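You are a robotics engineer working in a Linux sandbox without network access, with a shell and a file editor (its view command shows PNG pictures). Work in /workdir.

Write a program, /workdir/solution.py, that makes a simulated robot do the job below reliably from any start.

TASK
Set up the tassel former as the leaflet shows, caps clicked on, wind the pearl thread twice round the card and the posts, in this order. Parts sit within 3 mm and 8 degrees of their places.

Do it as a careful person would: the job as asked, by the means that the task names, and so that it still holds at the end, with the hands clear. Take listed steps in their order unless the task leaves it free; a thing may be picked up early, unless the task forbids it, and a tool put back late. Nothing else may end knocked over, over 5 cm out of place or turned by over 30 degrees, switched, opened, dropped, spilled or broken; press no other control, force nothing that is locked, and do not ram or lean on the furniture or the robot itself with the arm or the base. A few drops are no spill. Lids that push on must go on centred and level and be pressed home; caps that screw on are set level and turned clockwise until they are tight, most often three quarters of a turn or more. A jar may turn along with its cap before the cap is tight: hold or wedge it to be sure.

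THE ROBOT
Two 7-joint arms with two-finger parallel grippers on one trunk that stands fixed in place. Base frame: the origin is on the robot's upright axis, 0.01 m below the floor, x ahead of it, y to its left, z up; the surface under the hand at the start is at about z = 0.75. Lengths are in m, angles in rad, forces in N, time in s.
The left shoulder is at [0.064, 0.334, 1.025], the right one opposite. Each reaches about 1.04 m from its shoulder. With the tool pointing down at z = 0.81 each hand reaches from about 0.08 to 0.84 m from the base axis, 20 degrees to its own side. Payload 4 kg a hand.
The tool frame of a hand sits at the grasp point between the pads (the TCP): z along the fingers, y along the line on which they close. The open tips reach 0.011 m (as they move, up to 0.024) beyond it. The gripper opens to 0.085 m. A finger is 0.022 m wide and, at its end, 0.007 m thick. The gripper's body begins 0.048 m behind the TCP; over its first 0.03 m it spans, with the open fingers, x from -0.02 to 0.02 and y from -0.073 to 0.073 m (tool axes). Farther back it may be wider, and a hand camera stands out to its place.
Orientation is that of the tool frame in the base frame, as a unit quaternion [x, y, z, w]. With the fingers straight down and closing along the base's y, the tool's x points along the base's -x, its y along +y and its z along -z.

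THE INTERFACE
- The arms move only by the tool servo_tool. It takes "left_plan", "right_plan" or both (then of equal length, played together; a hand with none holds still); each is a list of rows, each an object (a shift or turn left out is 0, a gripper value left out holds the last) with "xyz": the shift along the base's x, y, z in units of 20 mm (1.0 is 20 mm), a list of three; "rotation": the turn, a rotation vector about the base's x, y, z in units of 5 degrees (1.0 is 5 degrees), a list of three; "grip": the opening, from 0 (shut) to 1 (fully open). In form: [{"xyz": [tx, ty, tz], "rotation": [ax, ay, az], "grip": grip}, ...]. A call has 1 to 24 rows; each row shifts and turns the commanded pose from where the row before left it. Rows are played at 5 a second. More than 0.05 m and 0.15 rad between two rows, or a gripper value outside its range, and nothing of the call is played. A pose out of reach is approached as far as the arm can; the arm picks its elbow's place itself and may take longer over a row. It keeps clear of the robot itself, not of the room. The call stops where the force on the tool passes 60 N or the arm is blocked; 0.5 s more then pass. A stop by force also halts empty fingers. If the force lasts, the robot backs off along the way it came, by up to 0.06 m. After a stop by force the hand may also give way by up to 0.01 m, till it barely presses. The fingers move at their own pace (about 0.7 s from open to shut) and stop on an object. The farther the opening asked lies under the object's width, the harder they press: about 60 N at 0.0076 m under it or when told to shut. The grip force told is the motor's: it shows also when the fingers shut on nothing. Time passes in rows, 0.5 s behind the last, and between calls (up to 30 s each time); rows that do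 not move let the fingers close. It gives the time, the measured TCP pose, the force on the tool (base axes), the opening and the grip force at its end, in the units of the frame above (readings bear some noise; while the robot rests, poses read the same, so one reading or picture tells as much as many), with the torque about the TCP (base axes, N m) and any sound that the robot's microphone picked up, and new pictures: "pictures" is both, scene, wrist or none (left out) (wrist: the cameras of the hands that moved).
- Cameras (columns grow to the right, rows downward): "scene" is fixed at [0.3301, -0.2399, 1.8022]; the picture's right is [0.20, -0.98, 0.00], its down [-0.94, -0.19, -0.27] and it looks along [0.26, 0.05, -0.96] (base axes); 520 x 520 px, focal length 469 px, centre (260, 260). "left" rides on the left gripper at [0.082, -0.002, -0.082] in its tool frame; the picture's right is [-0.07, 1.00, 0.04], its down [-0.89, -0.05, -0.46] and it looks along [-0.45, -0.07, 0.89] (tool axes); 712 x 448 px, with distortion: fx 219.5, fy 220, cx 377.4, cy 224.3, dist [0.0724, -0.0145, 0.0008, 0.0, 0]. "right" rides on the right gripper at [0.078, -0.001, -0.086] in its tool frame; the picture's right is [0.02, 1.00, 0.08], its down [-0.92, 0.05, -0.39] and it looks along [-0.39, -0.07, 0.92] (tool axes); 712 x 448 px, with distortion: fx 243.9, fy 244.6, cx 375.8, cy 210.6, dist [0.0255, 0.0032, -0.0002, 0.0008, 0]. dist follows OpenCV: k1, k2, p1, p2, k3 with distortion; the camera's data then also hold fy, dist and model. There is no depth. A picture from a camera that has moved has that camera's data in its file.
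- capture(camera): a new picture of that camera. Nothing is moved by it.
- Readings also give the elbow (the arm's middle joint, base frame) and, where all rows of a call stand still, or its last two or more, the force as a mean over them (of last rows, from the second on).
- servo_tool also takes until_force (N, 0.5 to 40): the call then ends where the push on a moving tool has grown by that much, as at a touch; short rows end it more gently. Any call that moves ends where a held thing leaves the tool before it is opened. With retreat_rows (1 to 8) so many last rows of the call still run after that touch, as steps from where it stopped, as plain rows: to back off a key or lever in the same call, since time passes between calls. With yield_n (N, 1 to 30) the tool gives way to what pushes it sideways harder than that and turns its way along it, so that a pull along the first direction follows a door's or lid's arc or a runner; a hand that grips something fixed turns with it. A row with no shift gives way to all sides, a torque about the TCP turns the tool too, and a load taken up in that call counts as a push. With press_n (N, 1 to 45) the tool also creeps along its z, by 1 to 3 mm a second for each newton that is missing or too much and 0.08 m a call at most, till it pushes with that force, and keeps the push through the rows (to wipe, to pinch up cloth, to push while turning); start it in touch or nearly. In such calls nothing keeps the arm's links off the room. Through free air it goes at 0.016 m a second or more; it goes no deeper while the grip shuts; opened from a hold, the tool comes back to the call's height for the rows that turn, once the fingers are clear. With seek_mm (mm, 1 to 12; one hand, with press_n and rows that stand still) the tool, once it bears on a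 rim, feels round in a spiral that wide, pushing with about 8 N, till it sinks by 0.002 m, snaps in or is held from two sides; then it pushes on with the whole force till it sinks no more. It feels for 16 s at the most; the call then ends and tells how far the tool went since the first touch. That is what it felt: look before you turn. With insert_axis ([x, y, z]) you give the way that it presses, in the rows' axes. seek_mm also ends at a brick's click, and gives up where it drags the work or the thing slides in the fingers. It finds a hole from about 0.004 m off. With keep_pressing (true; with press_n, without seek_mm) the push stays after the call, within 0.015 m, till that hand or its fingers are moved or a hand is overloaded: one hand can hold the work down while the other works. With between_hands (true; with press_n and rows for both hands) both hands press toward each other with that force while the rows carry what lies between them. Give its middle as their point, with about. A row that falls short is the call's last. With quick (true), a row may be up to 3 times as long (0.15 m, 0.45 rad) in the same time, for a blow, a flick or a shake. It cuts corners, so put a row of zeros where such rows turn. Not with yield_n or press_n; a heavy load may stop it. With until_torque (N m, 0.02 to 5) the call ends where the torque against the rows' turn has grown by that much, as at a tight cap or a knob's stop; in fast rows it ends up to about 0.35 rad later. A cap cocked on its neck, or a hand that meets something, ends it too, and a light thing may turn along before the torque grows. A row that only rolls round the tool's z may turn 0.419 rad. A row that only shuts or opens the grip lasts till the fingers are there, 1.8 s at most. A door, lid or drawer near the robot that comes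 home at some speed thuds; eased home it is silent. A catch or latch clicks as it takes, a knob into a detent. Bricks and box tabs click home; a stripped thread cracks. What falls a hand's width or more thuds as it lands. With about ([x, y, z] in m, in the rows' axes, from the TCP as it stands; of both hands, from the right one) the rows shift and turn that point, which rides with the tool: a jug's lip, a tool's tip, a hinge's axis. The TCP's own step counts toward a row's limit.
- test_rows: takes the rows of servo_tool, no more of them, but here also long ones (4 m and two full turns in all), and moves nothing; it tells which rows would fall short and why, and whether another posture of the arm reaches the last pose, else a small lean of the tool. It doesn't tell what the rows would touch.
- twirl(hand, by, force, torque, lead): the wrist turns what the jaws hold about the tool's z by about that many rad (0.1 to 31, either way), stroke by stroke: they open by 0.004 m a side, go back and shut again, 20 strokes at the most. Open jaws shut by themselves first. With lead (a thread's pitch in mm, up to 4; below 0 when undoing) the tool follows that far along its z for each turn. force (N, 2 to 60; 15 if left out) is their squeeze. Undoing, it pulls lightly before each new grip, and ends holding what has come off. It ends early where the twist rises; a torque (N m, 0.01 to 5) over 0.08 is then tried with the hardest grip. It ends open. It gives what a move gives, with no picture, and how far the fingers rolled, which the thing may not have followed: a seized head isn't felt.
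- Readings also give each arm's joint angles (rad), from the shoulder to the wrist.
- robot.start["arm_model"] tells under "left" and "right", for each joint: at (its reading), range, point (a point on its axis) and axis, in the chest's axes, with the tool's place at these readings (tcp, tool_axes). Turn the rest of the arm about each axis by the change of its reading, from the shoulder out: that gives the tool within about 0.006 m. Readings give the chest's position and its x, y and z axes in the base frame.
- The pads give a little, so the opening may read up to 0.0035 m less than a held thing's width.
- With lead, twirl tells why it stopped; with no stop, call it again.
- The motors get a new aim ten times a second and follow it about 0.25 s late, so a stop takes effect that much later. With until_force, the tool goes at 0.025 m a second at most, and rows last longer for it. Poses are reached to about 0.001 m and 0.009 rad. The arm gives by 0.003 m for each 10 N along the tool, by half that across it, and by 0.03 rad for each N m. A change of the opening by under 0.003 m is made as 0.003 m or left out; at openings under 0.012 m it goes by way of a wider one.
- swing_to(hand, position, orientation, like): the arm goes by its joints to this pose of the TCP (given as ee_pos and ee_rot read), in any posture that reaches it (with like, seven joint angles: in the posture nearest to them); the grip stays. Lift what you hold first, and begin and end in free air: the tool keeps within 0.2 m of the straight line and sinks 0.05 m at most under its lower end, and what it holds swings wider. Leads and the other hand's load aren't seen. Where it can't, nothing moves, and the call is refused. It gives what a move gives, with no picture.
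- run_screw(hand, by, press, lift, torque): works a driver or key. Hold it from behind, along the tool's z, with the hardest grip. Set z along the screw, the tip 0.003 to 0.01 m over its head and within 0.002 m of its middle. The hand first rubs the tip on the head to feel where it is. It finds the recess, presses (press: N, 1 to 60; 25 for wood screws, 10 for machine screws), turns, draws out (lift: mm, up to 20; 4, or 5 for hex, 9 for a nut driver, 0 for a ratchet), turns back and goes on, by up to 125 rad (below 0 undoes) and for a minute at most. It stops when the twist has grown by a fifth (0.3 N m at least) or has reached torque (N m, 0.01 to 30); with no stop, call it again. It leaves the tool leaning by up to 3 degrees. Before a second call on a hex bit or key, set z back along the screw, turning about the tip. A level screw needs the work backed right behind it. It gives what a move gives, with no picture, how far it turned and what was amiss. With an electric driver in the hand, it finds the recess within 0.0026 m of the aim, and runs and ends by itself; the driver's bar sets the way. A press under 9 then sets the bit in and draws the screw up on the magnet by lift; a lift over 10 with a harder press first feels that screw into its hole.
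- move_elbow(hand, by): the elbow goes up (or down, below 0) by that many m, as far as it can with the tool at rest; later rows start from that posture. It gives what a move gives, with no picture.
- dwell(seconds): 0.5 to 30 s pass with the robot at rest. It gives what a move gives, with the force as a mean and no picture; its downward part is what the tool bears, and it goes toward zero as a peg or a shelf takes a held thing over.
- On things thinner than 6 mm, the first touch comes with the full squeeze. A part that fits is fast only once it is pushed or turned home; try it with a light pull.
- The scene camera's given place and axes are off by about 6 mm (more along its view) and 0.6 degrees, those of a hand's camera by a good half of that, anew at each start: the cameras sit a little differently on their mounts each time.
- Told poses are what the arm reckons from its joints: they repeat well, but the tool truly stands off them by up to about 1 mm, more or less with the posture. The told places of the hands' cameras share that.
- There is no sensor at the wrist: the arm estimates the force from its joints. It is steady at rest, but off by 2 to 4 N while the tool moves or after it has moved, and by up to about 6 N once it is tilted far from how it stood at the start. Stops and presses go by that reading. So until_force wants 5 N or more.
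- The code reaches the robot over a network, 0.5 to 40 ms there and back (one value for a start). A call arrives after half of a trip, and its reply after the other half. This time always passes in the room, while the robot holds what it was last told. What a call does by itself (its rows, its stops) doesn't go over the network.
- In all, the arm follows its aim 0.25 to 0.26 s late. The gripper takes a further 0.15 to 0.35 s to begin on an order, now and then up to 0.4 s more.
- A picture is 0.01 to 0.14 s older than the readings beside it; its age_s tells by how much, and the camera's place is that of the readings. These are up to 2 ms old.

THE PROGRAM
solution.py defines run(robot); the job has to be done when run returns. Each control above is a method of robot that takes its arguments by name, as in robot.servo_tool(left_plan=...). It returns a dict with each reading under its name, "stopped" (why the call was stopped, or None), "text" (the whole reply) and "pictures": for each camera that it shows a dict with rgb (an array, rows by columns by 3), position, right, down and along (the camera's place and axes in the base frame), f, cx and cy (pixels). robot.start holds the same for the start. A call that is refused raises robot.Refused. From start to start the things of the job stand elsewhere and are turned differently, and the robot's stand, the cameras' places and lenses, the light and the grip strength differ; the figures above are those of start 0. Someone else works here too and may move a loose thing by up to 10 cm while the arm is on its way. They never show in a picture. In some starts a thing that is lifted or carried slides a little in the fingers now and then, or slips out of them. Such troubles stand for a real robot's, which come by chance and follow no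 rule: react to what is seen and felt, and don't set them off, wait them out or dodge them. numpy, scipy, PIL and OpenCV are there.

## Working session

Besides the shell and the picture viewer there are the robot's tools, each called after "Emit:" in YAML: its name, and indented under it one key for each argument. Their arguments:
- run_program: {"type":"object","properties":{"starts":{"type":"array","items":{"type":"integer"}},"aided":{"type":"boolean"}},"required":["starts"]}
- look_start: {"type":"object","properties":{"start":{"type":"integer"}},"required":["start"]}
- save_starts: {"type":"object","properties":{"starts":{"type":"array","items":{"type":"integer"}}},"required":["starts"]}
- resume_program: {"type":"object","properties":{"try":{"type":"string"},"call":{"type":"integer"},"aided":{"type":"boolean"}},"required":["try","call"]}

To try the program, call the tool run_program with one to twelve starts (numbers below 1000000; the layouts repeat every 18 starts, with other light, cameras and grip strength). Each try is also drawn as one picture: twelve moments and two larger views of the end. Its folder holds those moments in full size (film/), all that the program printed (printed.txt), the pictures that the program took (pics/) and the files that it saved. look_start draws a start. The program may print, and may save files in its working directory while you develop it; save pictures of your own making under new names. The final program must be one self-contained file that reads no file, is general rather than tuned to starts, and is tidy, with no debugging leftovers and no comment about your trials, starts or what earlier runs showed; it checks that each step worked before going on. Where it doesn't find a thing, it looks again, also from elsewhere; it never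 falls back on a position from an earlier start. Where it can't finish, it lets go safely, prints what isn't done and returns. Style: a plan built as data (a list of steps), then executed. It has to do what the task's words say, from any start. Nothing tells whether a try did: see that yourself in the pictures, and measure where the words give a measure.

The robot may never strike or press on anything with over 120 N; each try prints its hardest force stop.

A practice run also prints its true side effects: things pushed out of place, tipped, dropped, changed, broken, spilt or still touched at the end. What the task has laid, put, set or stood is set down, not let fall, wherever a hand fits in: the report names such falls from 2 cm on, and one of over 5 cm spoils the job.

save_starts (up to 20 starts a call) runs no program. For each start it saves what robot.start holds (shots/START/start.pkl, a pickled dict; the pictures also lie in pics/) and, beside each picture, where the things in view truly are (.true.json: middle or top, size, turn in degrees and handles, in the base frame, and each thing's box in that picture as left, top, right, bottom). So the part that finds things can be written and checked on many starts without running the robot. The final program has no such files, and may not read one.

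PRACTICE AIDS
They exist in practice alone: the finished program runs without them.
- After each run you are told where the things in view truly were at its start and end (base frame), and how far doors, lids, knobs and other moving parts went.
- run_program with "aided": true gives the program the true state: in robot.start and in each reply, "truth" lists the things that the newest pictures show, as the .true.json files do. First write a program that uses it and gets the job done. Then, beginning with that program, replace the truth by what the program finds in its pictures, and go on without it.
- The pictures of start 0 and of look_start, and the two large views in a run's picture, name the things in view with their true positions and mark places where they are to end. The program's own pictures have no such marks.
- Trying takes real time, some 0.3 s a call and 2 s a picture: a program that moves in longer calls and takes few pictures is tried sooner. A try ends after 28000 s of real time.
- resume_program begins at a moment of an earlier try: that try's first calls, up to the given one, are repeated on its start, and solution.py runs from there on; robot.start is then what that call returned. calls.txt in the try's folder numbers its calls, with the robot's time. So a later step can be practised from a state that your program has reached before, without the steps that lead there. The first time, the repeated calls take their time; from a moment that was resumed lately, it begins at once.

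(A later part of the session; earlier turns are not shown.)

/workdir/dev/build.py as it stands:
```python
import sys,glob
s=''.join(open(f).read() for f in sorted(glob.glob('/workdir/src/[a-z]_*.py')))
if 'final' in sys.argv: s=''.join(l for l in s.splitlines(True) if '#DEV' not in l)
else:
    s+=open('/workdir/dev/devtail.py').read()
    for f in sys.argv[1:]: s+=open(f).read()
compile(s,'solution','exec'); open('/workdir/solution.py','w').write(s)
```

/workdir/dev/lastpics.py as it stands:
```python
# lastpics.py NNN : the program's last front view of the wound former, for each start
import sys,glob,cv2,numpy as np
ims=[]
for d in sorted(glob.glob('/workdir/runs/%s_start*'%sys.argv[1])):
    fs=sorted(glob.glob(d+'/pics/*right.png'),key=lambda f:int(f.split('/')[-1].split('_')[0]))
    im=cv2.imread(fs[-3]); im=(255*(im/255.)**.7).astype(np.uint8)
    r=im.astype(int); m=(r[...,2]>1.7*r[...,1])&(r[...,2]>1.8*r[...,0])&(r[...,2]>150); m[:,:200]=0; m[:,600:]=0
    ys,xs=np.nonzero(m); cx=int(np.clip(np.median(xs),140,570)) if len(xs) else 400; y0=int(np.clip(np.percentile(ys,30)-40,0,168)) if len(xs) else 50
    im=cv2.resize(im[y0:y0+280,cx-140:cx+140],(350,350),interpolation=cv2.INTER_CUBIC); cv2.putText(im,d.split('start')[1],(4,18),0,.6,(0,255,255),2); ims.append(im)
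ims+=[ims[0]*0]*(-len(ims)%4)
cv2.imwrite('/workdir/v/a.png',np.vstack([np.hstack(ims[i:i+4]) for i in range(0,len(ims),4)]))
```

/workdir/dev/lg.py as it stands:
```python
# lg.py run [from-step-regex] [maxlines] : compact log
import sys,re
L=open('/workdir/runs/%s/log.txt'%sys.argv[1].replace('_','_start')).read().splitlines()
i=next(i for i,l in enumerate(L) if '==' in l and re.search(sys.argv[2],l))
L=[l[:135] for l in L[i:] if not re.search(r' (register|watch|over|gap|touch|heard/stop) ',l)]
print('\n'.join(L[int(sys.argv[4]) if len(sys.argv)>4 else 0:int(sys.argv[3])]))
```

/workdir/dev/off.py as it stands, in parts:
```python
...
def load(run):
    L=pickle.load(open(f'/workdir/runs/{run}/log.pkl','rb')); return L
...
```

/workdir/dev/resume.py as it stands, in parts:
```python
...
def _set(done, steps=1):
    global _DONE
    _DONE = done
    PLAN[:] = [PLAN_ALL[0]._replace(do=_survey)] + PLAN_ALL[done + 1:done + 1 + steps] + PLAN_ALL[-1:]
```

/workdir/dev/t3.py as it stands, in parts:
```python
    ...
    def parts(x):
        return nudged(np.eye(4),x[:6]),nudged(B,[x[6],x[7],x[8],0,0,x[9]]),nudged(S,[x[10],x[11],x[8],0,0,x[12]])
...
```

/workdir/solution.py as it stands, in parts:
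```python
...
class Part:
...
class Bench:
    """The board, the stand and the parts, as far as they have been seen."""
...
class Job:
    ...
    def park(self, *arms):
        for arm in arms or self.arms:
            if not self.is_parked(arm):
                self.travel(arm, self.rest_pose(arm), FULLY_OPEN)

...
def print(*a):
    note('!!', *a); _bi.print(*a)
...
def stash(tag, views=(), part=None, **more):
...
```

```bash
cd /workdir/dev && cat devtail.py | head -90; cat off.py
```

```text
def angle(a, b):
    return np.arccos(np.clip(unit(a) @ unit(b), -1, 1)) / DEG


# ---- development only ----
import pickle as _pk, time as _time, traceback as _tb, builtins as _bi
_S = dict(n=0, truth={}, clock=0, f=None, rec=[], ims=[], t0=_time.time())
_NAMES = dict(post='grooved post', collar='post collar', card='laminate former card', cap='red post cap', bead='teal end bead', reel='reel holder', stand='winding stand', board='maroon winding board')
def _fmt(a):
    if isinstance(a, (float, np.floating)): return '%.2f' % a if abs(a) < 2 else '%.1f' % a
    if isinstance(a, (list, tuple, np.ndarray)): return '[' + ' '.join(map(_fmt, a)) + ']'
    return str(a)
def note(*a):
    if _S['f'] is None: _S['f'] = open('log.txt', 'w')
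    _S['f'].write('#%d ' % _S['n'] + ' '.join(map(_fmt, a)) + '\n'); _S['f'].flush()
def print(*a):
    note('!!', *a); _bi.print(*a)
def versus(kind, pose):
    ts = _S['truth'].get(_NAMES[kind])
    if not ts: return '-'
    n, ts = ts
    p = pose[:3, 3] + (kind == 'post') * 0.0043 * pose[:3, 2]
    t = min(ts, key=lambda t: norm(p - t['centre'])); c = np.array(t['centre'])
    if kind in ('stand', 'reel'): c[2] = t['foot_top_z'][0]
    return '<%.1f %.1f %.1f y%.0f t%.0f/%d%s>' % (*(p - c) * 1000, wrap(bearing(pose[:3, 1]) - t['yaw'], 180) * (kind not in ('cap', 'bead', 'reel')), angle(pose[:3, 2], Z), t['tilt'], '' if n == _S['n'] else ' old')
def show(tag, views, shape, pose, N=200, lift=0):
    for v in views:
        im = (255 * (np.clip(v.rgb - BLACK, 0, 255) / 255.) ** 0.7).astype(np.uint8)
        c = carry(inv(v.pose), pose[:3, 3] + lift * Z); r = max(0.03, 1.25 * np.abs(shape.skin).max()) * v.camera.focal[0] / max(c[2], 0.02); k = N / 2 / r; o = v.camera.project(c)[0] - r
        im = cv2.warpAffine(im, np.array([[k, 0, -o[0] * k], [0, k, -o[1] * k]]), (N, N), flags=cv2.INTER_CUBIC)
        px, n, l = outline(v, shape, (inv(v.pose) @ pose)[None])
        for (a, b), w in zip((px[0] - o) * k, l[0]):
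            if w > 0 and not lift: cv2.line(im, tuple(((a * .75 + b * .25) * 16).astype(int)), tuple(((a * .25 + b * .75) * 16).astype(int)), (0, 255, 255), 1, cv2.LINE_AA, 4)
        cv2.putText(im, '%d %s' % (_S['n'], tag), (2, 12), 0, 0.42, (255, 255, 0)); _S['ims'].append((_S['n'], tag, im))
class _Rec:
    def __init__(s, robot):
        s.r = robot; s.Refused = robot.Refused; s.start = s.keep('start', {}, robot.start)
    def keep(s, name, kw, r):
        r = dict(r); d = {}
        for t in r.get('truth') or []:
            if 'centre' in t and 'tilt' in t: d.setdefault(t['name'], []).append(t)
        if r.get('pictures'): _S['truth'].update({k: (_S['n'], v) for k, v in d.items()})
        q = dict(r); q['pictures'] = {c: {k: v for k, v in p.items() if k != 'rgb'} for c, p in (r.get('pictures') or {}).items()}
        _S['rec'].append((name, kw, q)); r.pop('truth', None); _S['clock'] = r.get('clock', _S['clock'])
        if r.get('heard') or (r.get('stopped') and 'until_force' not in kw): note('   heard/stop', r.get('heard'), str(r.get('stopped'))[:60])
        return r
    def __getattr__(s, name):
        def f(**kw):
            _S['n'] += 1
            return s.keep(name, kw, getattr(s.r, name)(**kw))
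        return f
_run, _init, _look = run, Job.__init__, Arm.look
def _init2(job, robot):
    _init(job, robot); _S['job'] = job; _S['stash'] = []
def _look2(arm):
    v = _look(arm); v.n, v.name = _S['n'], arm.name; return v
Job.__init__, Arm.look = _init2, _look2
def stash(tag, views=(), part=None, **more):
    job = _S['job']; b = job.bench
    if b is None: return
    ix = lambda p: b.parts.index(p) if p in b.parts else None
    _S['stash'].append(copy.deepcopy(dict(n=_S['n'], tag=tag, more=more, part=ix(part), truth=_S['truth'],
        bench={k: v for k, v in vars(b).items() if k not in ('shapes', 'parts')}, parts=[{k: v for k, v in vars(p).items() if k != 'shape'} for p in b.parts],
        job={k: v for k, v in vars(job).items() if k not in ('arms', 'left', 'right', 'bench')},
        views=[dict(n=v.n, name=v.name, told=v.told, robot_boxes=v.robot_boxes, tool=v.tool, gap=v.gap) for v in views],
        arms={a.name: dict(part=ix(a.part), hold=a.hold, width=a.width, cam={k: getattr(a.camera, k) for k in ('mount', 'white', 'felt')}) for a in job.arms})))
def run(robot):
    try: _run(_Rec(robot))
    except Exception: print(_tb.format_exc()[-700:])
    finally:
        note('END clock', _S['clock'], 'cpu', _time.process_time(), 'wall', _time.time() - _S['t0'])
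        _pk.dump(_S['rec'], open('rec.pkl', 'wb')); _pk.dump(_S['ims'], open('ims.pkl', 'wb')); _pk.dump(_S['stash'], open('stash.pkl', 'wb'))
# offline helpers
import sys,pickle,glob,time
SRC=sorted(glob.glob('/workdir/src/[a-z]_*.py'))
exec(compile(''.join(open(f).read() for f in SRC),'all','exec'))
np.set_printoptions(precision=2,suppress=True,linewidth=200)
def load(run):
    L=pickle.load(open(f'/workdir/runs/{run}/log.pkl','rb')); return L
def mkview(d,cams):
    c=cams.get(d['cam']) or cams.setdefault(d['cam'],Camera(d))
    if d['cam']=='scene': v=View(c,d)
    else:
        T=frame(d['p'],d['R']); v=View(c,d,[(T@p,h) for p,h in gripper_boxes(d['gap'],carry(inv(T),d['position']))],T,d['gap'])
    v.d=d; return v
def true(d,name): return [t for t in d['truth'] if name in t['name'] and 'centre' in t]
def tpose(t,foot=False):
    p=np.array(t['centre'],float)
    if foot: p[2]=t['foot_top_z'][0]
    return frame(p)@turn(Z,wrap(t['yaw']-90,180))
def draw(v,items,centre=None,hw=None,N=320,mask=False,gamma=0.7):
    im=(255*(np.clip(v.rgb-BLACK,0,255)/255.)**gamma).astype(np.uint8)
    if mask: im[cv2.resize(v.depth,im.shape[1::-1],interpolation=0)<8,2]=160
    if centre is None: k=1;o=np.zeros(2)
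    else:
        c=carry(inv(v.pose),centre); r=hw*v.camera.focal[0]/max(c[2],0.02); k=N/2/r; o=v.camera.project(c)[0]-r
        im=cv2.warpAffine(im,np.array([[k,0,-o[0]*k],[0,k,-o[1]*k]]),(N,N),flags=cv2.INTER_CUBIC)
    im=np.ascontiguousarray(im)
    for sh,T in items:
        px,n,l=outline(v,sh,(inv(v.pose)@T)[None])
        for (a,b),w in zip((px[0]-o)*k,l[0]):
            if w>0: cv2.line(im,tuple(((a*.8+b*.2)*16).astype(int)),tuple(((a*.2+b*.8)*16).astype(int)),(0,255,255),1,cv2.LINE_AA,4)
    return im
def sheet(ims,c,out='/workdir/v/a.png'):
    ims=list(ims)+[ims[0]*0]*(-len(ims)%c)
    cv2.imwrite(out,np.vstack([np.hstack(ims[i:i+c]) for i in range(0,len(ims),c)])[...,::-1])
def label(im,s): cv2.putText(im,s,(2,12),0,0.42,(255,255,0)); return im
RUNS=['008_start%d'%i for i in (0,1,4,5,6,7,8,68)]
def setup(run):
    """cameras calibrated from the true places"""
    L=load(run);cams={}
    V=[mkview(d,cams) for d in L if d['tag']=='calib']; d=V[4].d
    tb=true(d,'board')[0]; s=tb['size'][0]/0.48; S=tpose(true(d,'stand')[0],True); B=tpose(tb); B[2,3]=S[2,3]
    sh=make_shapes(s); PAD=pad_shape()
    F=[mkview(x,cams) for x in [d for d in L if d['tag']=='calib'][:1]+[d for d in L if d['tag']=='fingers'][2:]]
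    for v in V: v.expect(None)
    for FF,re in (([],(8,6,4,3,2)),(F,(6,4,3,2,1.5))):
        parts=lambda x:(nudged(cams['right'].mount,x[:6]),nudged(B,[x[6],x[7],x[8],0,0,x[9]]),nudged(S,[x[10],x[11],x[8],0,0,x[12]]))
        def layout(x):
            m,b,st=parts(x); k=np.diag([1+x[13]]*3+[1])
            return [(v,sh[n],inv(v.told@m)@T@k) for v in V for n,T in (('board',b),('stand',st))]+[(v,PAD,inv(v.told@m)@v.tool@np.diag([1,k,1,1])@frame([0,v.gap/2,tip_reach(v.gap)])) for v in FF for k in (1,-1)]
        x=settle(layout,[.004]*3+[.007]*3+[.01,.01,.01,.03,.01,.01,.03,.02],re)
        cams['right'].mount,B,S=parts(x)
    info=(cams['right'].mount[:3,3]*1000,(S-tpose(true(d,'stand')[0],True))[:3,3]*1000,round(x[13]*100,2))
    return L,cams,s,sh,B,S,info
def bench_of(run):
    L=load(run);cams={}
    sv=mkview([d for d in L if d['tag']=='survey'][1],cams)
    b=Bench.discover(sv)
    V=[sv]+[mkview(d,cams) for d in L if d['tag']=='calib']
    F=[mkview(x,cams) for x in [d for d in L if d['tag']=='calib'][:1]+[d for d in L if d['tag']=='fingers'][2:]]
    b.calibrate(V,F,False); b.lf=b.find_leaflet(V[:6])
    return L,cams,b,V
def err(part,tr):
    key=dict(post='grooved',card='lamin').get(part.kind,part.kind)
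    ts=[t for t in tr if key in t['name'] and 'centre' in t]
    if not ts: return 'no truth'
    t=min(ts,key=lambda t:norm(part.place-t['centre']))
    return f"{(part.place+(part.kind=="post")*.0043*part.pose[:3,2]-t["centre"])*1000} yaw {wrap(bearing(part.pose[:3,1])-t['yaw'],180):.1f} tilt {angle(part.pose[:3,2],Z):.0f}/{t['tilt']}"
import os
def rdir(run): return '/workdir/runs/%s_start%s'%tuple(run.split('_'))
_NAMES = dict(post='grooved post', collar='post collar', card='laminate former card', cap='red post cap', bead='teal end bead', reel='reel holder', stand='winding stand', board='maroon winding board')
def pic(run,R,n,c): return sorted(glob.glob('%s/pics/*_%s.png'%(rdir(run),c)),key=lambda f:int(f.split('/')[-1].split('_')[0]))[sum(c in x[2]['pictures'] for x in R[:n])]
def reply(run,R,n):
    r=dict(R[n][2]); r['pictures']={c:dict(p,rgb=cv2.imread(pic(run,R,n,c))[...,::-1].copy()) for c,p in r['pictures'].items()}; return r
class Fake:
    class Refused(Exception): pass
    class End(BaseException): pass
    def __init__(s,run,stop=9999):
        s.run,s.n,s.stop=run,0,stop; s.R=pickle.load(open(rdir(run)+'/rec.pkl','rb')); s.start=reply(run,s.R,0)
    def __getattr__(s,name):
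        def f(**kw):
            s.n+=1
            if s.n>s.stop or s.R[s.n][0]!=name: raise s.End((s.n,name))
            return reply(s.run,s.R,s.n)
        return f
def note(*a,**k): pass
show=stash=versus=note
def stashes(run,tag='',lo=0,hi=9999):
    fk=Fake(run); job=Job(fk)
    for s in pickle.load(open(rdir(run)+'/stash.pkl','rb')):
        if tag not in s['tag'] or not lo<=s['n']<=hi: continue
        b=job.bench=Bench(s['bench']['board'],s['bench']['stand'],s['bench']['scale']); vars(b).update(s['bench']); vars(job).update(s['job'])
        for d in s['parts']:
            p=Part(d['kind'],b.shapes[d['kind']],d['pose']); vars(p).update(d); b.parts.append(p)
        for n in range(s['n']+1): job.right.reading.update({k:v for k,v in fk.R[n][2].items() if k!='pictures'})
        for a in job.arms:
            d=s['arms'][a.name]; vars(a.camera).update(d['cam']); a.hold,a.width=d['hold'],d['width']; a.part=None if d['part'] is None else b.parts[d['part']]
        V=[]
        for d in s['views']:
            v=View(getattr(job,d['name']).camera,reply(run,fk.R,d['n'])['pictures'][d['name']],d['robot_boxes'],d['tool'],d['gap']); v.told=d['told']; v.n=d['n']; V.append(v)
        yield s,job,V,None if s['part'] is None else b.parts[s['part']]
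def vs(s,kind,pose):
    n,ts=s['truth'][_NAMES[kind]]; p=pose[:3,3]+(kind=='post')*0.0043*pose[:3,2]; t=min(ts,key=lambda t:norm(p-t['centre'])); c=np.array(t['centre'])
    if kind in('stand','reel'): c[2]=t['foot_top_z'][0]
    return np.r_[(p-c)*1000,wrap(bearing(pose[:3,1])-t['yaw'],180)*(kind not in('cap','bead','reel')),angle(pose[:3,2],Z),t['tilt']]

def angle(a, b):
    return np.arccos(np.clip(unit(a) @ unit(b), -1, 1)) / DEG
```

```bash
cd /workdir/dev && cat ../src/d_arm.py
```

```text
# ---------------------------------------------------------------- the arms

WRIST_TO_TCP, UPPER_ARM, FOREARM, STRETCH = 0.3095, 0.421, 0.3144, 0.7275
# How far the elbow may stand out to the side, in degrees about the line from shoulder to wrist.
SWIVELS = np.arange(10, 105, 0.5)
# The joint angles that are used: clear of the joints' ends, and of a straight shoulder, elbow or wrist.
JOINT_RANGES = np.array([(-2.8, 2.8), (0.25, 2), (-2.8, 2.8), (0.28, 2.42), (-0.7, 2.75), (0.55, 1.92), (-2.85, 2.85)])
FULLY_OPEN = 0.085


class Trouble(Exception):
    """Something did not go as planned; the step may be tried again."""


def attitude(heading, lean, roll=0):
    """Tool axes with the fingers leaning from straight down toward a heading, the camera on top."""
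    angles = np.stack(np.broadcast_arrays(heading, roll, np.negative(lean)), -1)
    return Rotation.from_euler("ZXY", angles, degrees=True).as_matrix() * [1, -1, -1]


class Arm:
    """One arm with its gripper and camera, and the part that it holds."""

    def __init__(self, robot, reading, name):
        self.robot, self.reading, self.name = robot, reading, name
        self.side, self.offset = 1 if name == "left" else -1, np.zeros(3)
        upright, level = reading["arm_model"][name]["point"][:2]
        self.shoulder = reading["chest position"] + np.r_[upright[:2], level[2]] @ reading["chest axes"]
        picture = reading["pictures"][name]
        self.camera, self.eye = Camera(picture), carry(inv(self.pose), picture["position"])
        self.other = self.part = self.hold = self.width = self.origin = None
        self.clicked = False

    def call(self, control, **arguments):
        try:
            reply = getattr(self.robot, control)(**arguments)
        except self.robot.Refused as refusal:
            raise Trouble(f"{control} was refused: {refusal}") from None
        self.reading.update(reply)
        self.clicked |= any(sound in str(reply.get("heard")) for sound in ("snap", "click"))
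        return reply

    def correct(self, offset):
        """From now on, take the arm to stand off its told place by this much."""
        self.offset, self.shoulder = self.offset + offset, self.shoulder + offset

    def read(self, what):
        return np.array(self.reading[f"{self.name}_{what}"], float)

    @property
    def pose(self):
        return frame(self.read("ee_pos") + self.offset, Rotation.from_quat(self.read("ee_rot")).as_matrix())

    @property
    def gap(self):
        return float(self.read("finger_gap"))

    @property
    def holding(self):
        return self.part is not None and self.gap > max(0.4 * self.width, self.width - 0.0033)

    def boxes(self, gap=None):
        return gripper_boxes(self.gap if gap is None else gap, self.eye)

    def placed(self, pose=None):
        return [((self.pose if pose is None else pose) @ local, half) for local, half in self.boxes()]

    def angles(self, poses):
        """Heading, lean and roll, with the heading in the range that this wrist can turn through."""
        euler = Rotation.from_matrix(poses[..., :3, :3] * [1, -1, -1]).as_euler("ZXY", degrees=True)
        middle = -70 * self.side
        return np.stack([wrap(euler[..., 0] - middle) + middle, -euler[..., 2], euler[..., 1]], -1)

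    def postures(self, poses, swivels):
        """The joint angles and the elbow's place for each tool pose and each swivel."""
        wrist = (poses[:, :3, 3] - WRIST_TO_TCP * poses[:, :3, 2] - self.shoulder)[:, None]
        reach = np.clip(norm(wrist, axis=-1, keepdims=True), 0.2, UPPER_ARM + FOREARM - 1e-4)
        line, out = unit(wrist), unit(np.cross(Z, wrist))
        along = (UPPER_ARM ** 2 - FOREARM ** 2 + reach ** 2) / (2 * reach)
        swivels = np.reshape(swivels, (-1, 1)) * DEG
        across = np.cross(line, out) * np.cos(swivels) + self.side * out * np.sin(swivels)
        elbow = along * line + np.sqrt(UPPER_ARM ** 2 - along ** 2) * across
        hinge = np.cross(across, line)
        upper, fore = (np.stack([np.cross(hinge, link), hinge, link], -1)
                       for link in (unit(elbow), unit(reach * line - elbow)))
        hand = np.swapaxes(fore, -1, -2) @ poses[:, None, :3, :3] * [-1, -1, 1]

        def ball(axes, first_sign):
            return [first_sign * np.arctan2(axes[..., 1, 2], axes[..., 0, 2]), np.arccos(axes[..., 2, 2].clip(-1, 1)),
                    self.side * np.arctan2(axes[..., 2, 1], -axes[..., 2, 0])]

        bend = np.arccos((upper[..., 2] * fore[..., 2]).sum(-1))
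        return np.stack(ball(upper, -self.side) + [bend] + ball(hand, self.side), -1), self.shoulder + elbow

    @property
    def swivel(self):
        return SWIVELS[norm(self.postures(self.pose[None], SWIVELS)[1][0] - self.read("elbow"), axis=1).argmin()]

    def eased(self, poses, hold=None, part=None):
        """The poses, leaned by a few degrees about the held part's foot where the arm is too short for them."""
        hold, part = (hold, part) if part else (self.hold, self.part)
        pivots = (poses @ hold)[:, :3, 3] + part.shape.skin[:, 2].min() * Z if part else poses[:, :3, 3]
        home, back = self.shoulder - pivots, poses[:, :3, 3] - WRIST_TO_TCP * poses[:, :3, 2] - pivots
        a, b = norm(home, axis=1), norm(back, axis=1)
        now, widest = np.arccos(np.clip([(home * back).sum(1), (a * a + b * b - STRETCH ** 2) / 2] / a / b, -1, 1))
        turns = unit(np.cross(back, home)) * np.clip(now - widest, 0, 4.5 * DEG)[:, None]
        levers = poses[:, :3, 3] - pivots
        return nudged(poses, np.c_[Rotation.from_rotvec(turns).apply(levers) - levers, turns])

    def comfort(self, poses, swivels):
        """For each tool pose and each swivel, the least margin to any limit and how awkward it is."""
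        joints, elbow = self.postures(poses, swivels)
        wound = (-self.side * self.angles(poses)[:, :1] - 70) * DEG
        joints[..., 6] = wound + wrap(joints[..., 6] - wound, 2 * np.pi)
        wrist = (poses[:, :3, 3] - WRIST_TO_TCP * poses[:, :3, 2])[:, None] + 0 * elbow
        over_table = [elbow[..., 2] - WORK_HEIGHT - 0.16, wrist[..., 2] - WORK_HEIGHT - 0.1]
        under_shelf = [np.maximum(1.28 - joint[..., 2], 0.5 - joint[..., 0]) for joint in (elbow, wrist)]
        margins = np.concatenate([joints - JOINT_RANGES[:, 0], JOINT_RANGES[:, 1] - joints,
                                  8 * np.stack(over_table + under_shelf + [wrist[..., 0] - 0.18], -1)], -1)
        return margins.min(-1), (np.maximum(1 - margins / 0.45, 0) ** 2).sum(-1) + ((swivels - 55) / 80) ** 2

    def strain(self, poses, slack=0.0):
        """How awkward each tool pose is for this arm (inf: out of reach)."""
        margin, cost = self.comfort(poses, np.arange(20, 100, 15))
        heading = self.angles(poses)[:, 0] * -self.side
        fine = (margin > -slack) & (np.abs(heading[:, None] - 70) < 165)
        return np.where(fine, cost, np.inf).min(1) + ((heading - 30) / 150) ** 2

    def prepare(self, poses, may_move=True):
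        """Move the elbow so that the arm gets as far along the poses as it can; tells how far to go.

        On its way the arm takes the postures that change its joints least, so the elbow drifts.
        """
        poses = np.array(poses)
        (joints, elbows), (margin, cost) = self.postures(poses, SWIVELS), self.comfort(poses, SWIVELS)
        now = SWIVELS.searchsorted(self.swivel)
        fine = margin > min(-0.08, margin[0, now] - 0.02)
        fine[1:, [0, -1]] = False
        track = [[now] + [start for start in range(10, len(SWIVELS), 15)
                          if may_move and fine[0, min(start, now):max(start, now) + 1].all()]]
        for before, after in zip(joints, joints[1:]):
            track.append(norm(after - before[track[-1], None], axis=-1).argmin(1))
        visited = np.arange(len(poses))[:, None], np.array(track)
        counts = fine[visited].cumprod(0).sum(0) - 1
        bother = (visited[1][0] != now) * (0.3 if len(poses) > 8 else 10)
        best = np.lexsort((cost[visited].mean(0) / 2 + cost[visited][-1] + bother, -counts))[0]
        if counts[best] < 1:
            raise Trouble(f"the {self.name} arm has no posture for its way")
        if best:
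            by = elbows[0, track[0][best], 2] - self.read("elbow")[2]
            self.call("move_elbow", hand=self.name, by=float(np.clip(by, -0.4, 0.4)))
            return len(poses) if self.twisted else self.prepare(poses, may_move=False)
        return counts[0] if counts[0] == len(poses) - 1 else max(1, 2 * counts[0] // 3)

    def aimed(self, eye, heading, lean):
        """The tool pose that puts the camera at this place."""
        axes = attitude(heading, lean)
        return frame(eye - axes @ self.eye, axes)

    def between(self, start, end, step, at_least=0):
        """Poses from start to end, close enough together to be rows."""
        a, b = self.angles(start), self.angles(end)
        count = int(max(norm(end[:3, 3] - start[:3, 3]) / step, norm(b - a) / 7, at_least)) + 1
        return [frame(place, attitude(*angles)) for place, angles in
                zip(np.linspace(start[:3, 3], end[:3, 3], count + 1)[1:], np.linspace(a, b, count + 1)[1:])]

    def move(self, legs, gap=None, **options):
        """Go through legs of (pose, step). Tells whether the tool touched something on the way."""
        way, poses = [self.pose], [self.pose]
        for pose, step in legs:
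            way += list(self.eased(np.array(self.between(way[-1], pose, step))))
        # A joint that is hurried lags, and the others make up for it, which throws the elbow off.
        haste = np.abs(wrap(np.diff(self.postures(np.array(way), [55, self.swivel])[0], axis=0) / DEG)).max((1, 2)) / 9
        for pose, count in zip(way[1:], haste):
            poses += self.between(poses[-1], pose, 0.045, min(count, 3))
        grip = {} if gap is None else {"grip": gap / FULLY_OPEN}
        while len(poses) > 1:
            count = 24 if options or len(poses) < 7 or self.twisted else min(24, self.prepare(poses))
            rows = [{"xyz": ((b - a)[:3, 3] / 0.02).tolist(),
                     "rotation": (Rotation.from_matrix((b @ inv(a))[:3, :3]).as_rotvec() / DEG / 5).tolist(), **grip}
                    for a, b in zip(poses[:count], poses[1:])]
            reply, poses = self.call("servo_tool", **{f"{self.name}_plan": rows}, **options), poses[count:]
            if self.part is not None and not self.holding:
                raise Trouble(f"the {self.part.kind} slipped out of the fingers")
            if reply["stopped"] or any("out of reach" in key for key in reply):
                if "until_force" in options:
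                    return True
                raise Trouble(f"the {self.name} arm did not get where it should")
        return False

    def go(self, pose, step=0.02, **options):
        return self.move([(pose, step)], **options)

    def grip(self, gap):
        self.call("servo_tool", **{f"{self.name}_plan": [{"grip": float(np.clip(gap / FULLY_OPEN, 0, 1))}]})

    def swing(self, pose):
        self.call("swing_to", hand=self.name, position=pose[:3, 3].tolist(),
                  orientation=Rotation.from_matrix(pose[:3, :3]).as_quat().tolist(),
                  like=self.postures(pose[None], 55)[0][0, 0].tolist())

    @property
    def twisted(self):
        """Whether the arm is in none of the postures that are planned with."""
        return norm(self.postures(self.pose[None], SWIVELS)[0][0] - self.read("joint angles"), axis=1).min() > 1

    def look(self):
        picture = self.call("capture", camera=self.name)["pictures"][self.name]
        picture = dict(picture, position=picture["position"] + self.offset)
        return View(self.camera, picture, self.placed() + self.other.placed(), self.pose, self.gap)
```

```bash
cd /workdir/dev && cat > mkstate.py <<'E'
# mkstate.py RUN call step : harness (/tmp/st.py) that restores the job's state as of the first stash at or after that call
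import sys,pickle,base64
S=pickle.load(open('/workdir/runs/%s_start%s/stash.pkl'%tuple(sys.argv[1].split('_')),'rb'))
s=[s for s in S if s['n']>=int(sys.argv[2])][0]; print(s['n'],s['tag'],s['job'])
s={k:s[k] for k in('bench','parts','job','arms')}
open('/tmp/st.py','w').write('''
import base64
def _survey(job):
    s = _pk.loads(base64.b64decode(%r))
    b=job.bench=Bench(s['bench']['board'],s['bench']['stand'],s['bench']['scale']); vars(b).update(s['bench']); vars(job).update(s['job'])
    for d in s['parts']:
        p=Part(d['kind'],b.shapes[d['kind']],d['pose']); vars(p).update(d); b.parts.append(p)
    for a in job.arms: vars(a.camera).update(s['arms'][a.name]['cam'])
    job.park()
_set(%d)
'''%(base64.b64encode(pickle.dumps(s)),int(sys.argv[3])-1))
E
python3 mkstate.py 041_223 578 8 && python3 build.py resume.py /tmp/st.py; wc -c ../solution.py
```

```text
580 inspect bead {'lost_at': None, 'stuck': None, 'clicked': {1, -1}, 'wound': np.float64(-303.9658862525874)}
128755 ../solution.py
```

Emit:
resume_program:
  try: "041_start223"
  call: 571
  aided: true

```text
start 223: the program ran to its end; ended at 1496 s after 39 calls; force stops 0; side effects: none; picture: runs/043_start223/film.png
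truly, at the start (base frame, m): grooved post middle [0.729, -0.201, 0.811], turned 89.0 degrees; post collar middle [0.571, -0.165, 0.761], turned -65.0 degrees; grooved post middle [0.735, -0.234, 0.811], turned 100.0 degrees; post collar middle [0.58, 0.187, 0.751], turned -98.0 degrees; laminate former card middle [0.661, -0.231, 0.792], turned -91.0 degrees; red post cap middle [0.728, -0.391, 0.754], turned -98.0 degrees; red post cap middle [0.643, -0.355, 0.754], turned -3.0 degrees; pearl thread middle [0.779, 0.29, 0.749]; card top [0.666, -0.064, 0.828], turned 95.0 degrees; winding stand middle [0.669, -0.092, 0.772], turned -85.0 degrees; pink kurti middle [0.727, -0.631, 0.777], its own corners (two of the hem, then the upper outer ends) [[0.717, -0.552, 0.747], [0.73, -0.623, 0.747], [0.632, -0.686, 0.747], [0.8, -0.571, 0.747]], the middle of its top edge [0.71, -0.716, 0.751], 20% lying open; maroon winding board middle [0.666, -0.074, 0.759], turned -91.0 degrees; teal end bead middle [0.601, 0.337, 0.755], turned 128.0 degrees
truly, at the end (base frame, m): grooved post middle [0.671, -0.119, 0.826], turned 95.0 degrees; post collar middle [0.667, -0.064, 0.794], turned -85.0 degrees; grooved post middle [0.666, -0.064, 0.826], turned 95.0 degrees; post collar middle [0.671, -0.119, 0.794], turned -86.0 degrees; laminate former card middle [0.669, -0.091, 0.837], turned -84.0 degrees; red post cap middle [0.666, -0.064, 0.884], turned -107.0 degrees; red post cap middle [0.671, -0.118, 0.884], turned 152.0 degrees; pearl thread middle [0.739, 0.029, 0.782]; card top [0.666, -0.064, 0.828], turned 95.0 degrees; pink kurti middle [0.727, -0.631, 0.777], its own corners (two of the hem, then the upper outer ends) [[0.717, -0.552, 0.747], [0.73, -0.623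, 0.747], [0.632, -0.686, 0.747], [0.8, -0.571, 0.747]], the middle of its top edge [0.71, -0.716, 0.751], 20% lying open; teal end bead middle [0.631, -0.187, 0.763], turned 155.0 degrees
The former is set up and the thread is wound twice round it.
```

```bash
cd /workdir/dev && python3 build.py beaddrop.py
```

```text
(no output)
```

Emit:
run_program:
  starts: [224,225,226,227,228,229,230,231]
  aided: true

```text
start 224: the program ran to its end; ended at 1041 s after 445 calls; force stops 0; side effects: fm cap0 on the floor; picture: runs/044_start224/film.png
truly, at the start (base frame, m): grooved post middle [0.708, -0.287, 0.816], turned 89.0 degrees; post collar middle [0.576, 0.067, 0.762], turned -109.0 degrees; grooved post middle [0.711, -0.351, 0.816], turned 92.0 degrees; post collar middle [0.511, -0.232, 0.76], turned -75.0 degrees; laminate former card middle [0.637, -0.322, 0.796], turned -88.0 degrees; red post cap middle [0.526, -0.348, 0.765], turned 157.0 degrees; red post cap middle [0.527, -0.141, 0.765], turned -152.0 degrees; pearl thread middle [0.727, 0.212, 0.751]; card top [0.625, -0.129, 0.833], turned 94.0 degrees; winding stand middle [0.626, -0.159, 0.774], turned -86.0 degrees; maroon winding board middle [0.634, -0.156, 0.76], turned -88.0 degrees; teal end bead middle [0.632, 0.263, 0.756], turned -171.0 degrees
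truly, at the end (base frame, m): grooved post middle [0.629, -0.187, 0.832], turned 93.0 degrees; post collar middle [0.629, -0.187, 0.798], turned -86.0 degrees; grooved post middle [0.625, -0.129, 0.832], turned 93.0 degrees; post collar middle [0.625, -0.129, 0.798], turned -86.0 degrees; laminate former card middle [0.626, -0.158, 0.843], turned -86.0 degrees; red post cap middle [0.629, -0.187, 0.893], turned -84.0 degrees; pearl thread middle [0.727, 0.212, 0.751]; card top [0.625, -0.129, 0.833], turned 94.0 degrees; teal end bead middle [0.632, 0.263, 0.756], turned -171.0 degrees; pink kurti middle [0.675, -0.688, 0.778], its own corners (two of the hem, then the upper outer ends) [[0.667, -0.609, 0.748], [0.678, -0.681, 0.747], [0.578, -0.741, 0.747], [0.749, -0.63, 0.747]], the middle of its top edge [0.655, -0.773, 0.751], 20% lying open; winding stand middle [0.627, -0.158, 0.774], turned -86.0 degrees; maroon winding board middle [0.634, -0.155, 0.76], turned -88.0 degrees
cap clicked on the left post: no loose cap is to be seen
cap clicked on the left post: no loose cap is to be seen
cap clicked on the left post: no loose cap is to be seen
cap clicked on the left post: no loose cap is to be seen
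cap clicked on the left post: no loose cap is to be seen
Not done: cap clicked on the left post; thread wound twice round the finished former

start 225: the program ran to its end; ended at 899 s after 371 calls; force stops 0; side effects: none; picture: runs/044_start225/film.png
truly, at the start (base frame, m): grooved post middle [0.699, -0.367, 0.803], turned 92.0 degrees; post collar middle [0.573, 0.049, 0.74], turned 78.0 degrees; grooved post middle [0.701, -0.431, 0.803], turned 92.0 degrees; post collar middle [0.493, -0.194, 0.746], turned 8.0 degrees; laminate former card middle [0.628, -0.401, 0.783], turned -88.0 degrees; red post cap middle [0.561, -0.488, 0.743], turned 156.0 degrees; red post cap middle [0.498, -0.331, 0.743], turned -2.0 degrees; pearl thread middle [0.682, 0.109, 0.739]; card top [0.614, -0.216, 0.82], turned 102.0 degrees; teal end bead middle [0.533, 0.159, 0.742], turned 144.0 degrees; winding stand middle [0.62, -0.245, 0.762], turned -78.0 degrees; maroon winding board middle [0.626, -0.236, 0.748], turned -88.0 degrees
truly, at the end (base frame, m): grooved post middle [0.627, -0.272, 0.819], turned 101.0 degrees; post collar middle [0.627, -0.273, 0.785], turned 100.0 degrees; grooved post middle [0.617, -0.216, 0.819], turned 101.0 degrees; post collar middle [0.617, -0.216, 0.785], turned -80.0 degrees; laminate former card middle [0.622, -0.244, 0.83], turned -81.0 degrees; red post cap middle [0.627, -0.272, 0.879], turned 154.0 degrees; red post cap middle [0.617, -0.216, 0.879], turned 5.0 degrees; pearl thread middle [0.666, -0.14, 0.768]; card top [0.617, -0.215, 0.82], turned 101.0 degrees; teal end bead middle [0.589, -0.348, 0.751], turned 31.0 degrees; winding stand middle [0.622, -0.244, 0.762], turned -79.0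 degrees; maroon winding board middle [0.627, -0.236, 0.748], turned -88.0 degrees; pink kurti middle [0.661, -0.769, 0.766], its own corners (two of the hem, then the upper outer ends) [[0.654, -0.69, 0.736], [0.664, -0.762, 0.735], [0.564, -0.821, 0.735], [0.736, -0.712, 0.735]], the middle of its top edge [0.64, -0.853, 0.739], 20% lying open
The former is set up and the thread is wound twice round it.

start 226: the program ran to its end; ended at 852 s after 350 calls; force stops 0; side effects: none; picture: runs/044_start226/film.png
truly, at the start (base frame, m): grooved post middle [0.674, -0.28, 0.818], turned 87.0 degrees; post collar middle [0.514, -0.087, 0.765], turned 91.0 degrees; grooved post middle [0.651, -0.337, 0.818], turned 85.0 degrees; post collar middle [0.532, -0.202, 0.765], turned 154.0 degrees; laminate former card middle [0.601, -0.309, 0.798], turned -93.0 degrees; red post cap middle [0.493, -0.262, 0.768], turned 125.0 degrees; red post cap middle [0.516, -0.411, 0.758], turned -171.0 degrees; pearl thread middle [0.733, 0.293, 0.755]; card top [0.624, -0.099, 0.835], turned 73.0 degrees; winding stand middle [0.615, -0.127, 0.777], turned -107.0 degrees; maroon winding board middle [0.613, -0.145, 0.763], turned -93.0 degrees; brass bush middle [0.742, 0.008, 1.407], turned -93.0 degrees; brass bush middle [0.739, -0.047, 1.407], turned -93.0 degrees
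truly, at the end (base frame, m): grooved post middle [0.623, -0.1, 0.834], turned 73.0 degrees; post collar middle [0.607, -0.155, 0.8], turned 73.0 degrees; grooved post middle [0.607, -0.154, 0.834], turned 73.0 degrees; post collar middle [0.624, -0.1, 0.8], turned 73.0 degrees; laminate former card middle [0.615, -0.127, 0.845], turned -106.0 degrees; red post cap middle [0.623, -0.1, 0.894], turned -164.0 degrees; red post cap middle [0.607, -0.154, 0.894], turned -132.0 degrees; pearl thread middle [0.655, -0.014, 0.786]; card top [0.624, -0.099, 0.835], turned 73.0 degrees; pink kurti middle [0.603, -0.678, 0.781], its own corners (two of the hem, then the upper outer ends) [[0.603, -0.599, 0.751], [0.607, -0.672, 0.751], [0.502, -0.722, 0.75], [0.683, -0.628, 0.75]], the middle of its top edge [0.575, -0.761, 0.754], 20% lying open; teal end bead middle [0.58, -0.231, 0.767], turned 122.0 degrees; maroon winding board middle [0.613, -0.145, 0.763], turned -93.0 degrees; winding stand middle [0.615, -0.127, 0.777], turned -107.0 degrees
The former is set up and the thread is wound twice round it.

start 227: the program ran to its end; ended at 816 s after 334 calls; force stops 0; side effects: none; picture: runs/044_start227/film.png
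truly, at the start (base frame, m): grooved post middle [0.755, -0.217, 0.799], turned 95.0 degrees; post collar middle [0.595, 0.005, 0.748], turned -7.0 degrees; grooved post middle [0.751, -0.302, 0.799], turned 89.0 degrees; post collar middle [0.55, -0.1, 0.738], turned 159.0 degrees; laminate former card middle [0.682, -0.27, 0.78], turned -91.0 degrees; red post cap middle [0.599, -0.303, 0.751], turned 81.0 degrees; red post cap middle [0.711, -0.399, 0.741], turned 48.0 degrees; pearl thread middle [0.745, 0.311, 0.738]; card top [0.701, -0.078, 0.816], turned 103.0 degrees; winding stand middle [0.708, -0.105, 0.759], turned -77.0 degrees; maroon winding board middle [0.689, -0.111, 0.746], turned -91.0 degrees; pink kurti middle [0.695, -0.644, 0.764], its own corners (two of the hem, then the upper outer ends) [[0.693, -0.565, 0.734], [0.699, -0.637, 0.734], [0.596, -0.691, 0.734], [0.774, -0.591, 0.734]], the middle of its top edge [0.671, -0.728, 0.738], 20% lying open
truly, at the end (base frame, m): grooved post middle [0.713, -0.131, 0.815], turned 102.0 degrees; post collar middle [0.713, -0.131, 0.782], turned -78.0 degrees; grooved post middle [0.701, -0.077, 0.815], turned 102.0 degrees; post collar middle [0.701, -0.077, 0.782], turned 102.0 degrees; laminate former card middle [0.707, -0.104, 0.826], turned -78.0 degrees; red post cap middle [0.701, -0.077, 0.873], turned 106.0 degrees; red post cap middle [0.713, -0.13, 0.873], turned 70.0 degrees; pearl thread middle [0.731, 0.015, 0.77]; card top [0.701, -0.076, 0.816], turned 102.0 degrees; pink kurti middle [0.695, -0.644, 0.764], its own corners (two of the hem, then the upper outer ends) [[0.693, -0.565, 0.734], [0.699, -0.637, 0.734], [0.596, -0.691, 0.734], [0.774, -0.591, 0.734]], the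 middle of its top edge [0.671, -0.728, 0.738], 20% lying open; teal end bead middle [0.662, -0.188, 0.75], turned 6.0 degrees
The former is set up and the thread is wound twice round it.

start 228: the program ran to its end; ended at 891 s after 371 calls; force stops 0; side effects: none; picture: runs/044_start228/film.png
truly, at the start (base frame, m): grooved post middle [0.767, -0.304, 0.806], turned 84.0 degrees; post collar middle [0.663, 0.121, 0.743], turned -15.0 degrees; grooved post middle [0.761, -0.368, 0.806], turned 84.0 degrees; post collar middle [0.621, -0.155, 0.753], turned -46.0 degrees; laminate former card middle [0.692, -0.329, 0.786], turned -96.0 degrees; red post cap middle [0.751, -0.425, 0.746], turned 146.0 degrees; red post cap middle [0.629, -0.328, 0.756], turned -111.0 degrees; pearl thread middle [0.927, 0.275, 0.74]; card top [0.719, -0.158, 0.823], turned 86.0 degrees; maroon winding board middle [0.713, -0.165, 0.751], turned -96.0 degrees; winding stand middle [0.717, -0.187, 0.764], turned -94.0 degrees
truly, at the end (base frame, m): grooved post middle [0.714, -0.216, 0.822], turned 86.0 degrees; post collar middle [0.719, -0.158, 0.788], turned -95.0 degrees; grooved post middle [0.719, -0.158, 0.822], turned 86.0 degrees; post collar middle [0.714, -0.216, 0.788], turned -95.0 degrees; laminate former card middle [0.716, -0.187, 0.833], turned -94.0 degrees; red post cap middle [0.719, -0.159, 0.882], turned 141.0 degrees; red post cap middle [0.714, -0.216, 0.882], turned -67.0 degrees; pearl thread middle [0.783, -0.085, 0.772]; card top [0.719, -0.158, 0.823], turned 86.0 degrees; teal end bead middle [0.668, -0.279, 0.755], turned 1.0 degrees; pink kurti middle [0.677, -0.698, 0.769], its own corners (two of the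 hem, then the upper outer ends) [[0.68, -0.618, 0.738], [0.681, -0.691, 0.738], [0.574, -0.736, 0.738], [0.759, -0.651, 0.738]], the middle of its top edge [0.645, -0.779, 0.742], 20% lying open; winding stand middle [0.717, -0.187, 0.764], turned -94.0 degrees
The former is set up and the thread is wound twice round it.

start 229: the program ran to its end; ended at 808 s after 340 calls; force stops 0; side effects: none; picture: runs/044_start229/film.png
truly, at the start (base frame, m): grooved post middle [0.76, -0.289, 0.816], turned 92.0 degrees; post collar middle [0.549, -0.053, 0.758], turned 48.0 degrees; grooved post middle [0.738, -0.36, 0.816], turned 93.0 degrees; post collar middle [0.59, -0.201, 0.762], turned 51.0 degrees; laminate former card middle [0.69, -0.324, 0.796], turned -88.0 degrees; red post cap middle [0.663, -0.268, 0.765], turned -108.0 degrees; red post cap middle [0.562, -0.308, 0.756], turned -57.0 degrees; pearl thread middle [0.813, 0.227, 0.751]; card top [0.672, -0.117, 0.833], turned 99.0 degrees; winding stand middle [0.677, -0.146, 0.774], turned -81.0 degrees; maroon winding board middle [0.688, -0.16, 0.76], turned -88.0 degrees; teal end bead middle [0.663, 0.279, 0.756], turned 108.0 degrees
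truly, at the end (base frame, m): grooved post middle [0.672, -0.118, 0.831], turned 99.0 degrees; post collar middle [0.672, -0.118, 0.798], turned -81.0 degrees; grooved post middle [0.682, -0.174, 0.831], turned 99.0 degrees; post collar middle [0.681, -0.175, 0.798], turned 99.0 degrees; laminate former card middle [0.677, -0.146, 0.842], turned -81.0 degrees; red post cap middle [0.682, -0.174, 0.891], turned -106.0 degrees; red post cap middle [0.672, -0.119, 0.891], turned -52.0 degrees; pearl thread middle [0.74, -0.049, 0.781]; card top [0.672, -0.117, 0.833], turned 99.0 degrees; teal end bead middle [0.647, -0.251, 0.765], turned -14.0 degrees; pink kurti middle [0.724, -0.692, 0.779], its own corners (two of the hem, then the upper outer ends) [[0.717, -0.613, 0.748], [0.727, -0.685, 0.748], [0.627, -0.744, 0.748], [0.799, -0.635, 0.748]], the middle of its top edge [0.703, -0.777, 0.752], 20% lying open; winding stand middle [0.677, -0.146, 0.774], turned -81.0 degrees; maroon winding board middle [0.688, -0.16, 0.76], turned -88.0 degrees
The former is set up and the thread is wound twice round it.

start 230: the program ran to its end; ended at 971 s after 408 calls; force stops 0; side effects: none; picture: runs/044_start230/film.png
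truly, at the start (base frame, m): grooved post middle [0.681, -0.345, 0.809], turned 92.0 degrees; post collar middle [0.565, -0.015, 0.758], turned -175.0 degrees; grooved post middle [0.694, -0.412, 0.809], turned 84.0 degrees; post collar middle [0.581, 0.072, 0.748], turned -63.0 degrees; laminate former card middle [0.628, -0.374, 0.79], turned -96.0 degrees; red post cap middle [0.531, -0.463, 0.751], turned 135.0 degrees; red post cap middle [0.502, -0.151, 0.751], turned 143.0 degrees; pearl thread middle [0.786, 0.215, 0.748]; card top [0.668, -0.176, 0.826], turned 90.0 degrees; maroon winding board middle [0.649, -0.216, 0.756], turned -96.0 degrees; winding stand middle [0.668, -0.204, 0.769], turned -90.0 degrees; teal end bead middle [0.631, 0.142, 0.751], turned -168.0 degrees; former leaflet middle [0.891, -0.257, 0.875], turned -100.0 degrees
truly, at the end (base frame, m): grooved post middle [0.668, -0.231, 0.824], turned 89.0 degrees; post collar middle [0.669, -0.176, 0.792], turned 90.0 degrees; grooved post middle [0.669, -0.176, 0.824], turned 90.0 degrees; post collar middle [0.668, -0.231, 0.792], turned -95.0 degrees; laminate former card middle [0.668, -0.203, 0.835], turned -90.0 degrees; red post cap middle [0.668, -0.231, 0.882], turned -153.0 degrees; red post cap middle [0.669, -0.176, 0.882], turned -48.0 degrees; pearl thread middle [0.732, -0.101, 0.776]; card top [0.669, -0.175, 0.826], turned 89.0 degrees; teal end bead middle [0.633, -0.302, 0.759], turned -141.0 degrees; maroon winding board middle [0.649, -0.216, 0.756], turned -96.0 degrees; pink kurti middle [0.61, -0.749, 0.774], its own corners (two of the hem, then the upper outer ends) [[0.614, -0.669, 0.744], [0.614, -0.742, 0.744], [0.507, -0.787, 0.744], [0.692, -0.702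, 0.744]], the middle of its top edge [0.578, -0.829, 0.747], 20% lying open; winding stand middle [0.669, -0.203, 0.769], turned -91.0 degrees
The former is set up and the thread is wound twice round it.

start 231: the program ran to its end; ended at 824 s after 342 calls; force stops 0; side effects: none; picture: runs/044_start231/film.png
truly, at the start (base frame, m): grooved post middle [0.707, -0.294, 0.797], turned 85.0 degrees; post collar middle [0.567, -0.184, 0.746], turned -21.0 degrees; grooved post middle [0.726, -0.365, 0.797], turned 83.0 degrees; post collar middle [0.596, -0.051, 0.746], turned 117.0 degrees; laminate former card middle [0.661, -0.328, 0.778], turned -97.0 degrees; red post cap middle [0.53, -0.336, 0.74], turned -169.0 degrees; red post cap middle [0.531, -0.266, 0.74], turned -168.0 degrees; pearl thread middle [0.78, 0.222, 0.736]; card top [0.701, -0.159, 0.814], turned 69.0 degrees; winding stand middle [0.691, -0.185, 0.758], turned -111.0 degrees
truly, at the end (base frame, m): grooved post middle [0.681, -0.211, 0.812], turned 69.0 degrees; post collar middle [0.701, -0.159, 0.78], turned -111.0 degrees; grooved post middle [0.701, -0.159, 0.812], turned 69.0 degrees; post collar middle [0.681, -0.211, 0.78], turned 69.0 degrees; laminate former card middle [0.691, -0.185, 0.823], turned -110.0 degrees; red post cap middle [0.701, -0.16, 0.87], turned -94.0 degrees; red post cap middle [0.682, -0.211, 0.87], turned -98.0 degrees; pearl thread middle [0.73, -0.066, 0.766]; card top [0.701, -0.159, 0.814], turned 69.0 degrees; teal end bead middle [0.639, -0.264, 0.749], turned -27.0 degrees; pink kurti middle [0.64, -0.703, 0.763], its own corners (two of the hem, then the upper outer ends) [[0.645, -0.624, 0.733], [0.645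, -0.697, 0.733], [0.537, -0.741, 0.732], [0.723, -0.657, 0.732]], the middle of its top edge [0.608, -0.784, 0.736], 20% lying open; winding stand middle [0.691, -0.185, 0.758], turned -111.0 degrees; maroon winding board middle [0.682, -0.171, 0.744], turned -97.0 degrees
The former is set up and the thread is wound twice round it.
```

```bash
cd /workdir/dev && python3 lg.py 044_224 "cap" 50; python3 lastpics.py 044; grep -c TEST ../runs/044*/log.txt
```

```text
#186 == cap clicked on the right post
#194 inspect cap [0.97 0.86 0.78 0.79 0.81] <-0.3 -0.4 -2.1 y0 t1/0>
#194  plan True right 0.96 [10.8 20.0 1.04] 20.6 37.7 0
#204  held [-1.31 0.05 1.11] [-0.08 -1.28 0.04] <-0.2 -0.5 -2.6 y0 t1/1> [0.59 0.25]
#206  lower [0 0] 6 left 0.95 entry 8.9 [0.59 0.17] [-0.30 0.60 6.0]
#211  press True [1.05 0.42 0.86] [-0.60 -0.40 29.0] None
#221  SEATED cap <0.0 -0.2 -1.8 y-0 t0/0> [-0.29 0.42 1.05] [0.88]
#221 == cap clicked on the left post
#230 inspect cap [0.83 0.72 0.66 0.69 0.69] <-0.6 -0.6 -1.8 y-0 t4/0>
#230  plan True right 1.02 [-21.8 15.0 3.3] 16.9 37.7 0
#236 !! cap clicked on the left post: the cap slipped out of the fingers
#241  SEATED cap <-3.9 57.3 -5.6 y-0 t0/0> [-0.31 -0.46 -2.9] [-0.42]
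#249 hunt cap [] None
#265 hunt cap [] None
#276 hunt cap [] None
#283 hunt cap [0.32 0.33 0.30 0.34 0.32 0.28] None
#283 !! cap clicked on the left post: no loose cap is to be seen
#288  SEATED cap <-3.0 57.4 -6.0 y-0 t1/0> [0.69 -0.46 -3.3] [-0.39]
#304 hunt cap [] None
#315 hunt cap [] None
#322 hunt cap [0.33 0.33 0.29 0.34 0.34 0.27] None
#322 !! cap clicked on the left post: no loose cap is to be seen
#327  SEATED cap <-3.3 57.5 -5.5 y-0 t1/0> [0.24 -0.31 -2.8] [-0.42]
#343 hunt cap [] None
#354 hunt cap [] None
#361 hunt cap [0.31 0.31 0.30 0.32 0.31 0.27] None
#361 !! cap clicked on the left post: no loose cap is to be seen
#366  SEATED cap <-3.5 57.6 -4.7 y-0 t0/0> [-0.10 -0.37 -2.1] [-0.43]
#382 hunt cap [] None
#393 hunt cap [] None
#400 hunt cap [0.30 0.30 0.25 0.32 0.31 0.27] None
#400 !! cap clicked on the left post: no loose cap is to be seen
#405  SEATED cap <-3.5 57.4 -6.0 y-0 t1/0> [0.30 -0.47 -3.3] [-0.37]
#421 hunt cap [] None
#432 hunt cap [] None
#439 hunt cap [0.32 0.31 0.25 0.33 0.32 0.29] None
#439 !! cap clicked on the left post: no loose cap is to be seen
#444  SEATED cap <-3.9 57.2 -5.5 y-0 t0/0> [-0.24 -0.64 -2.8] [-0.42]
#445 !! Not done: cap clicked on the left post; thread wound twice round the finished former
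#445 END clock 1040.8 cpu 199.2 wall 1517.0
../runs/044_start224/log.txt:0
../runs/044_start225/log.txt:2
../runs/044_start226/log.txt:2
../runs/044_start227/log.txt:2
../runs/044_start228/log.txt:2
../runs/044_start229/log.txt:2
../runs/044_start230/log.txt:2
../runs/044_start231/log.txt:2
```

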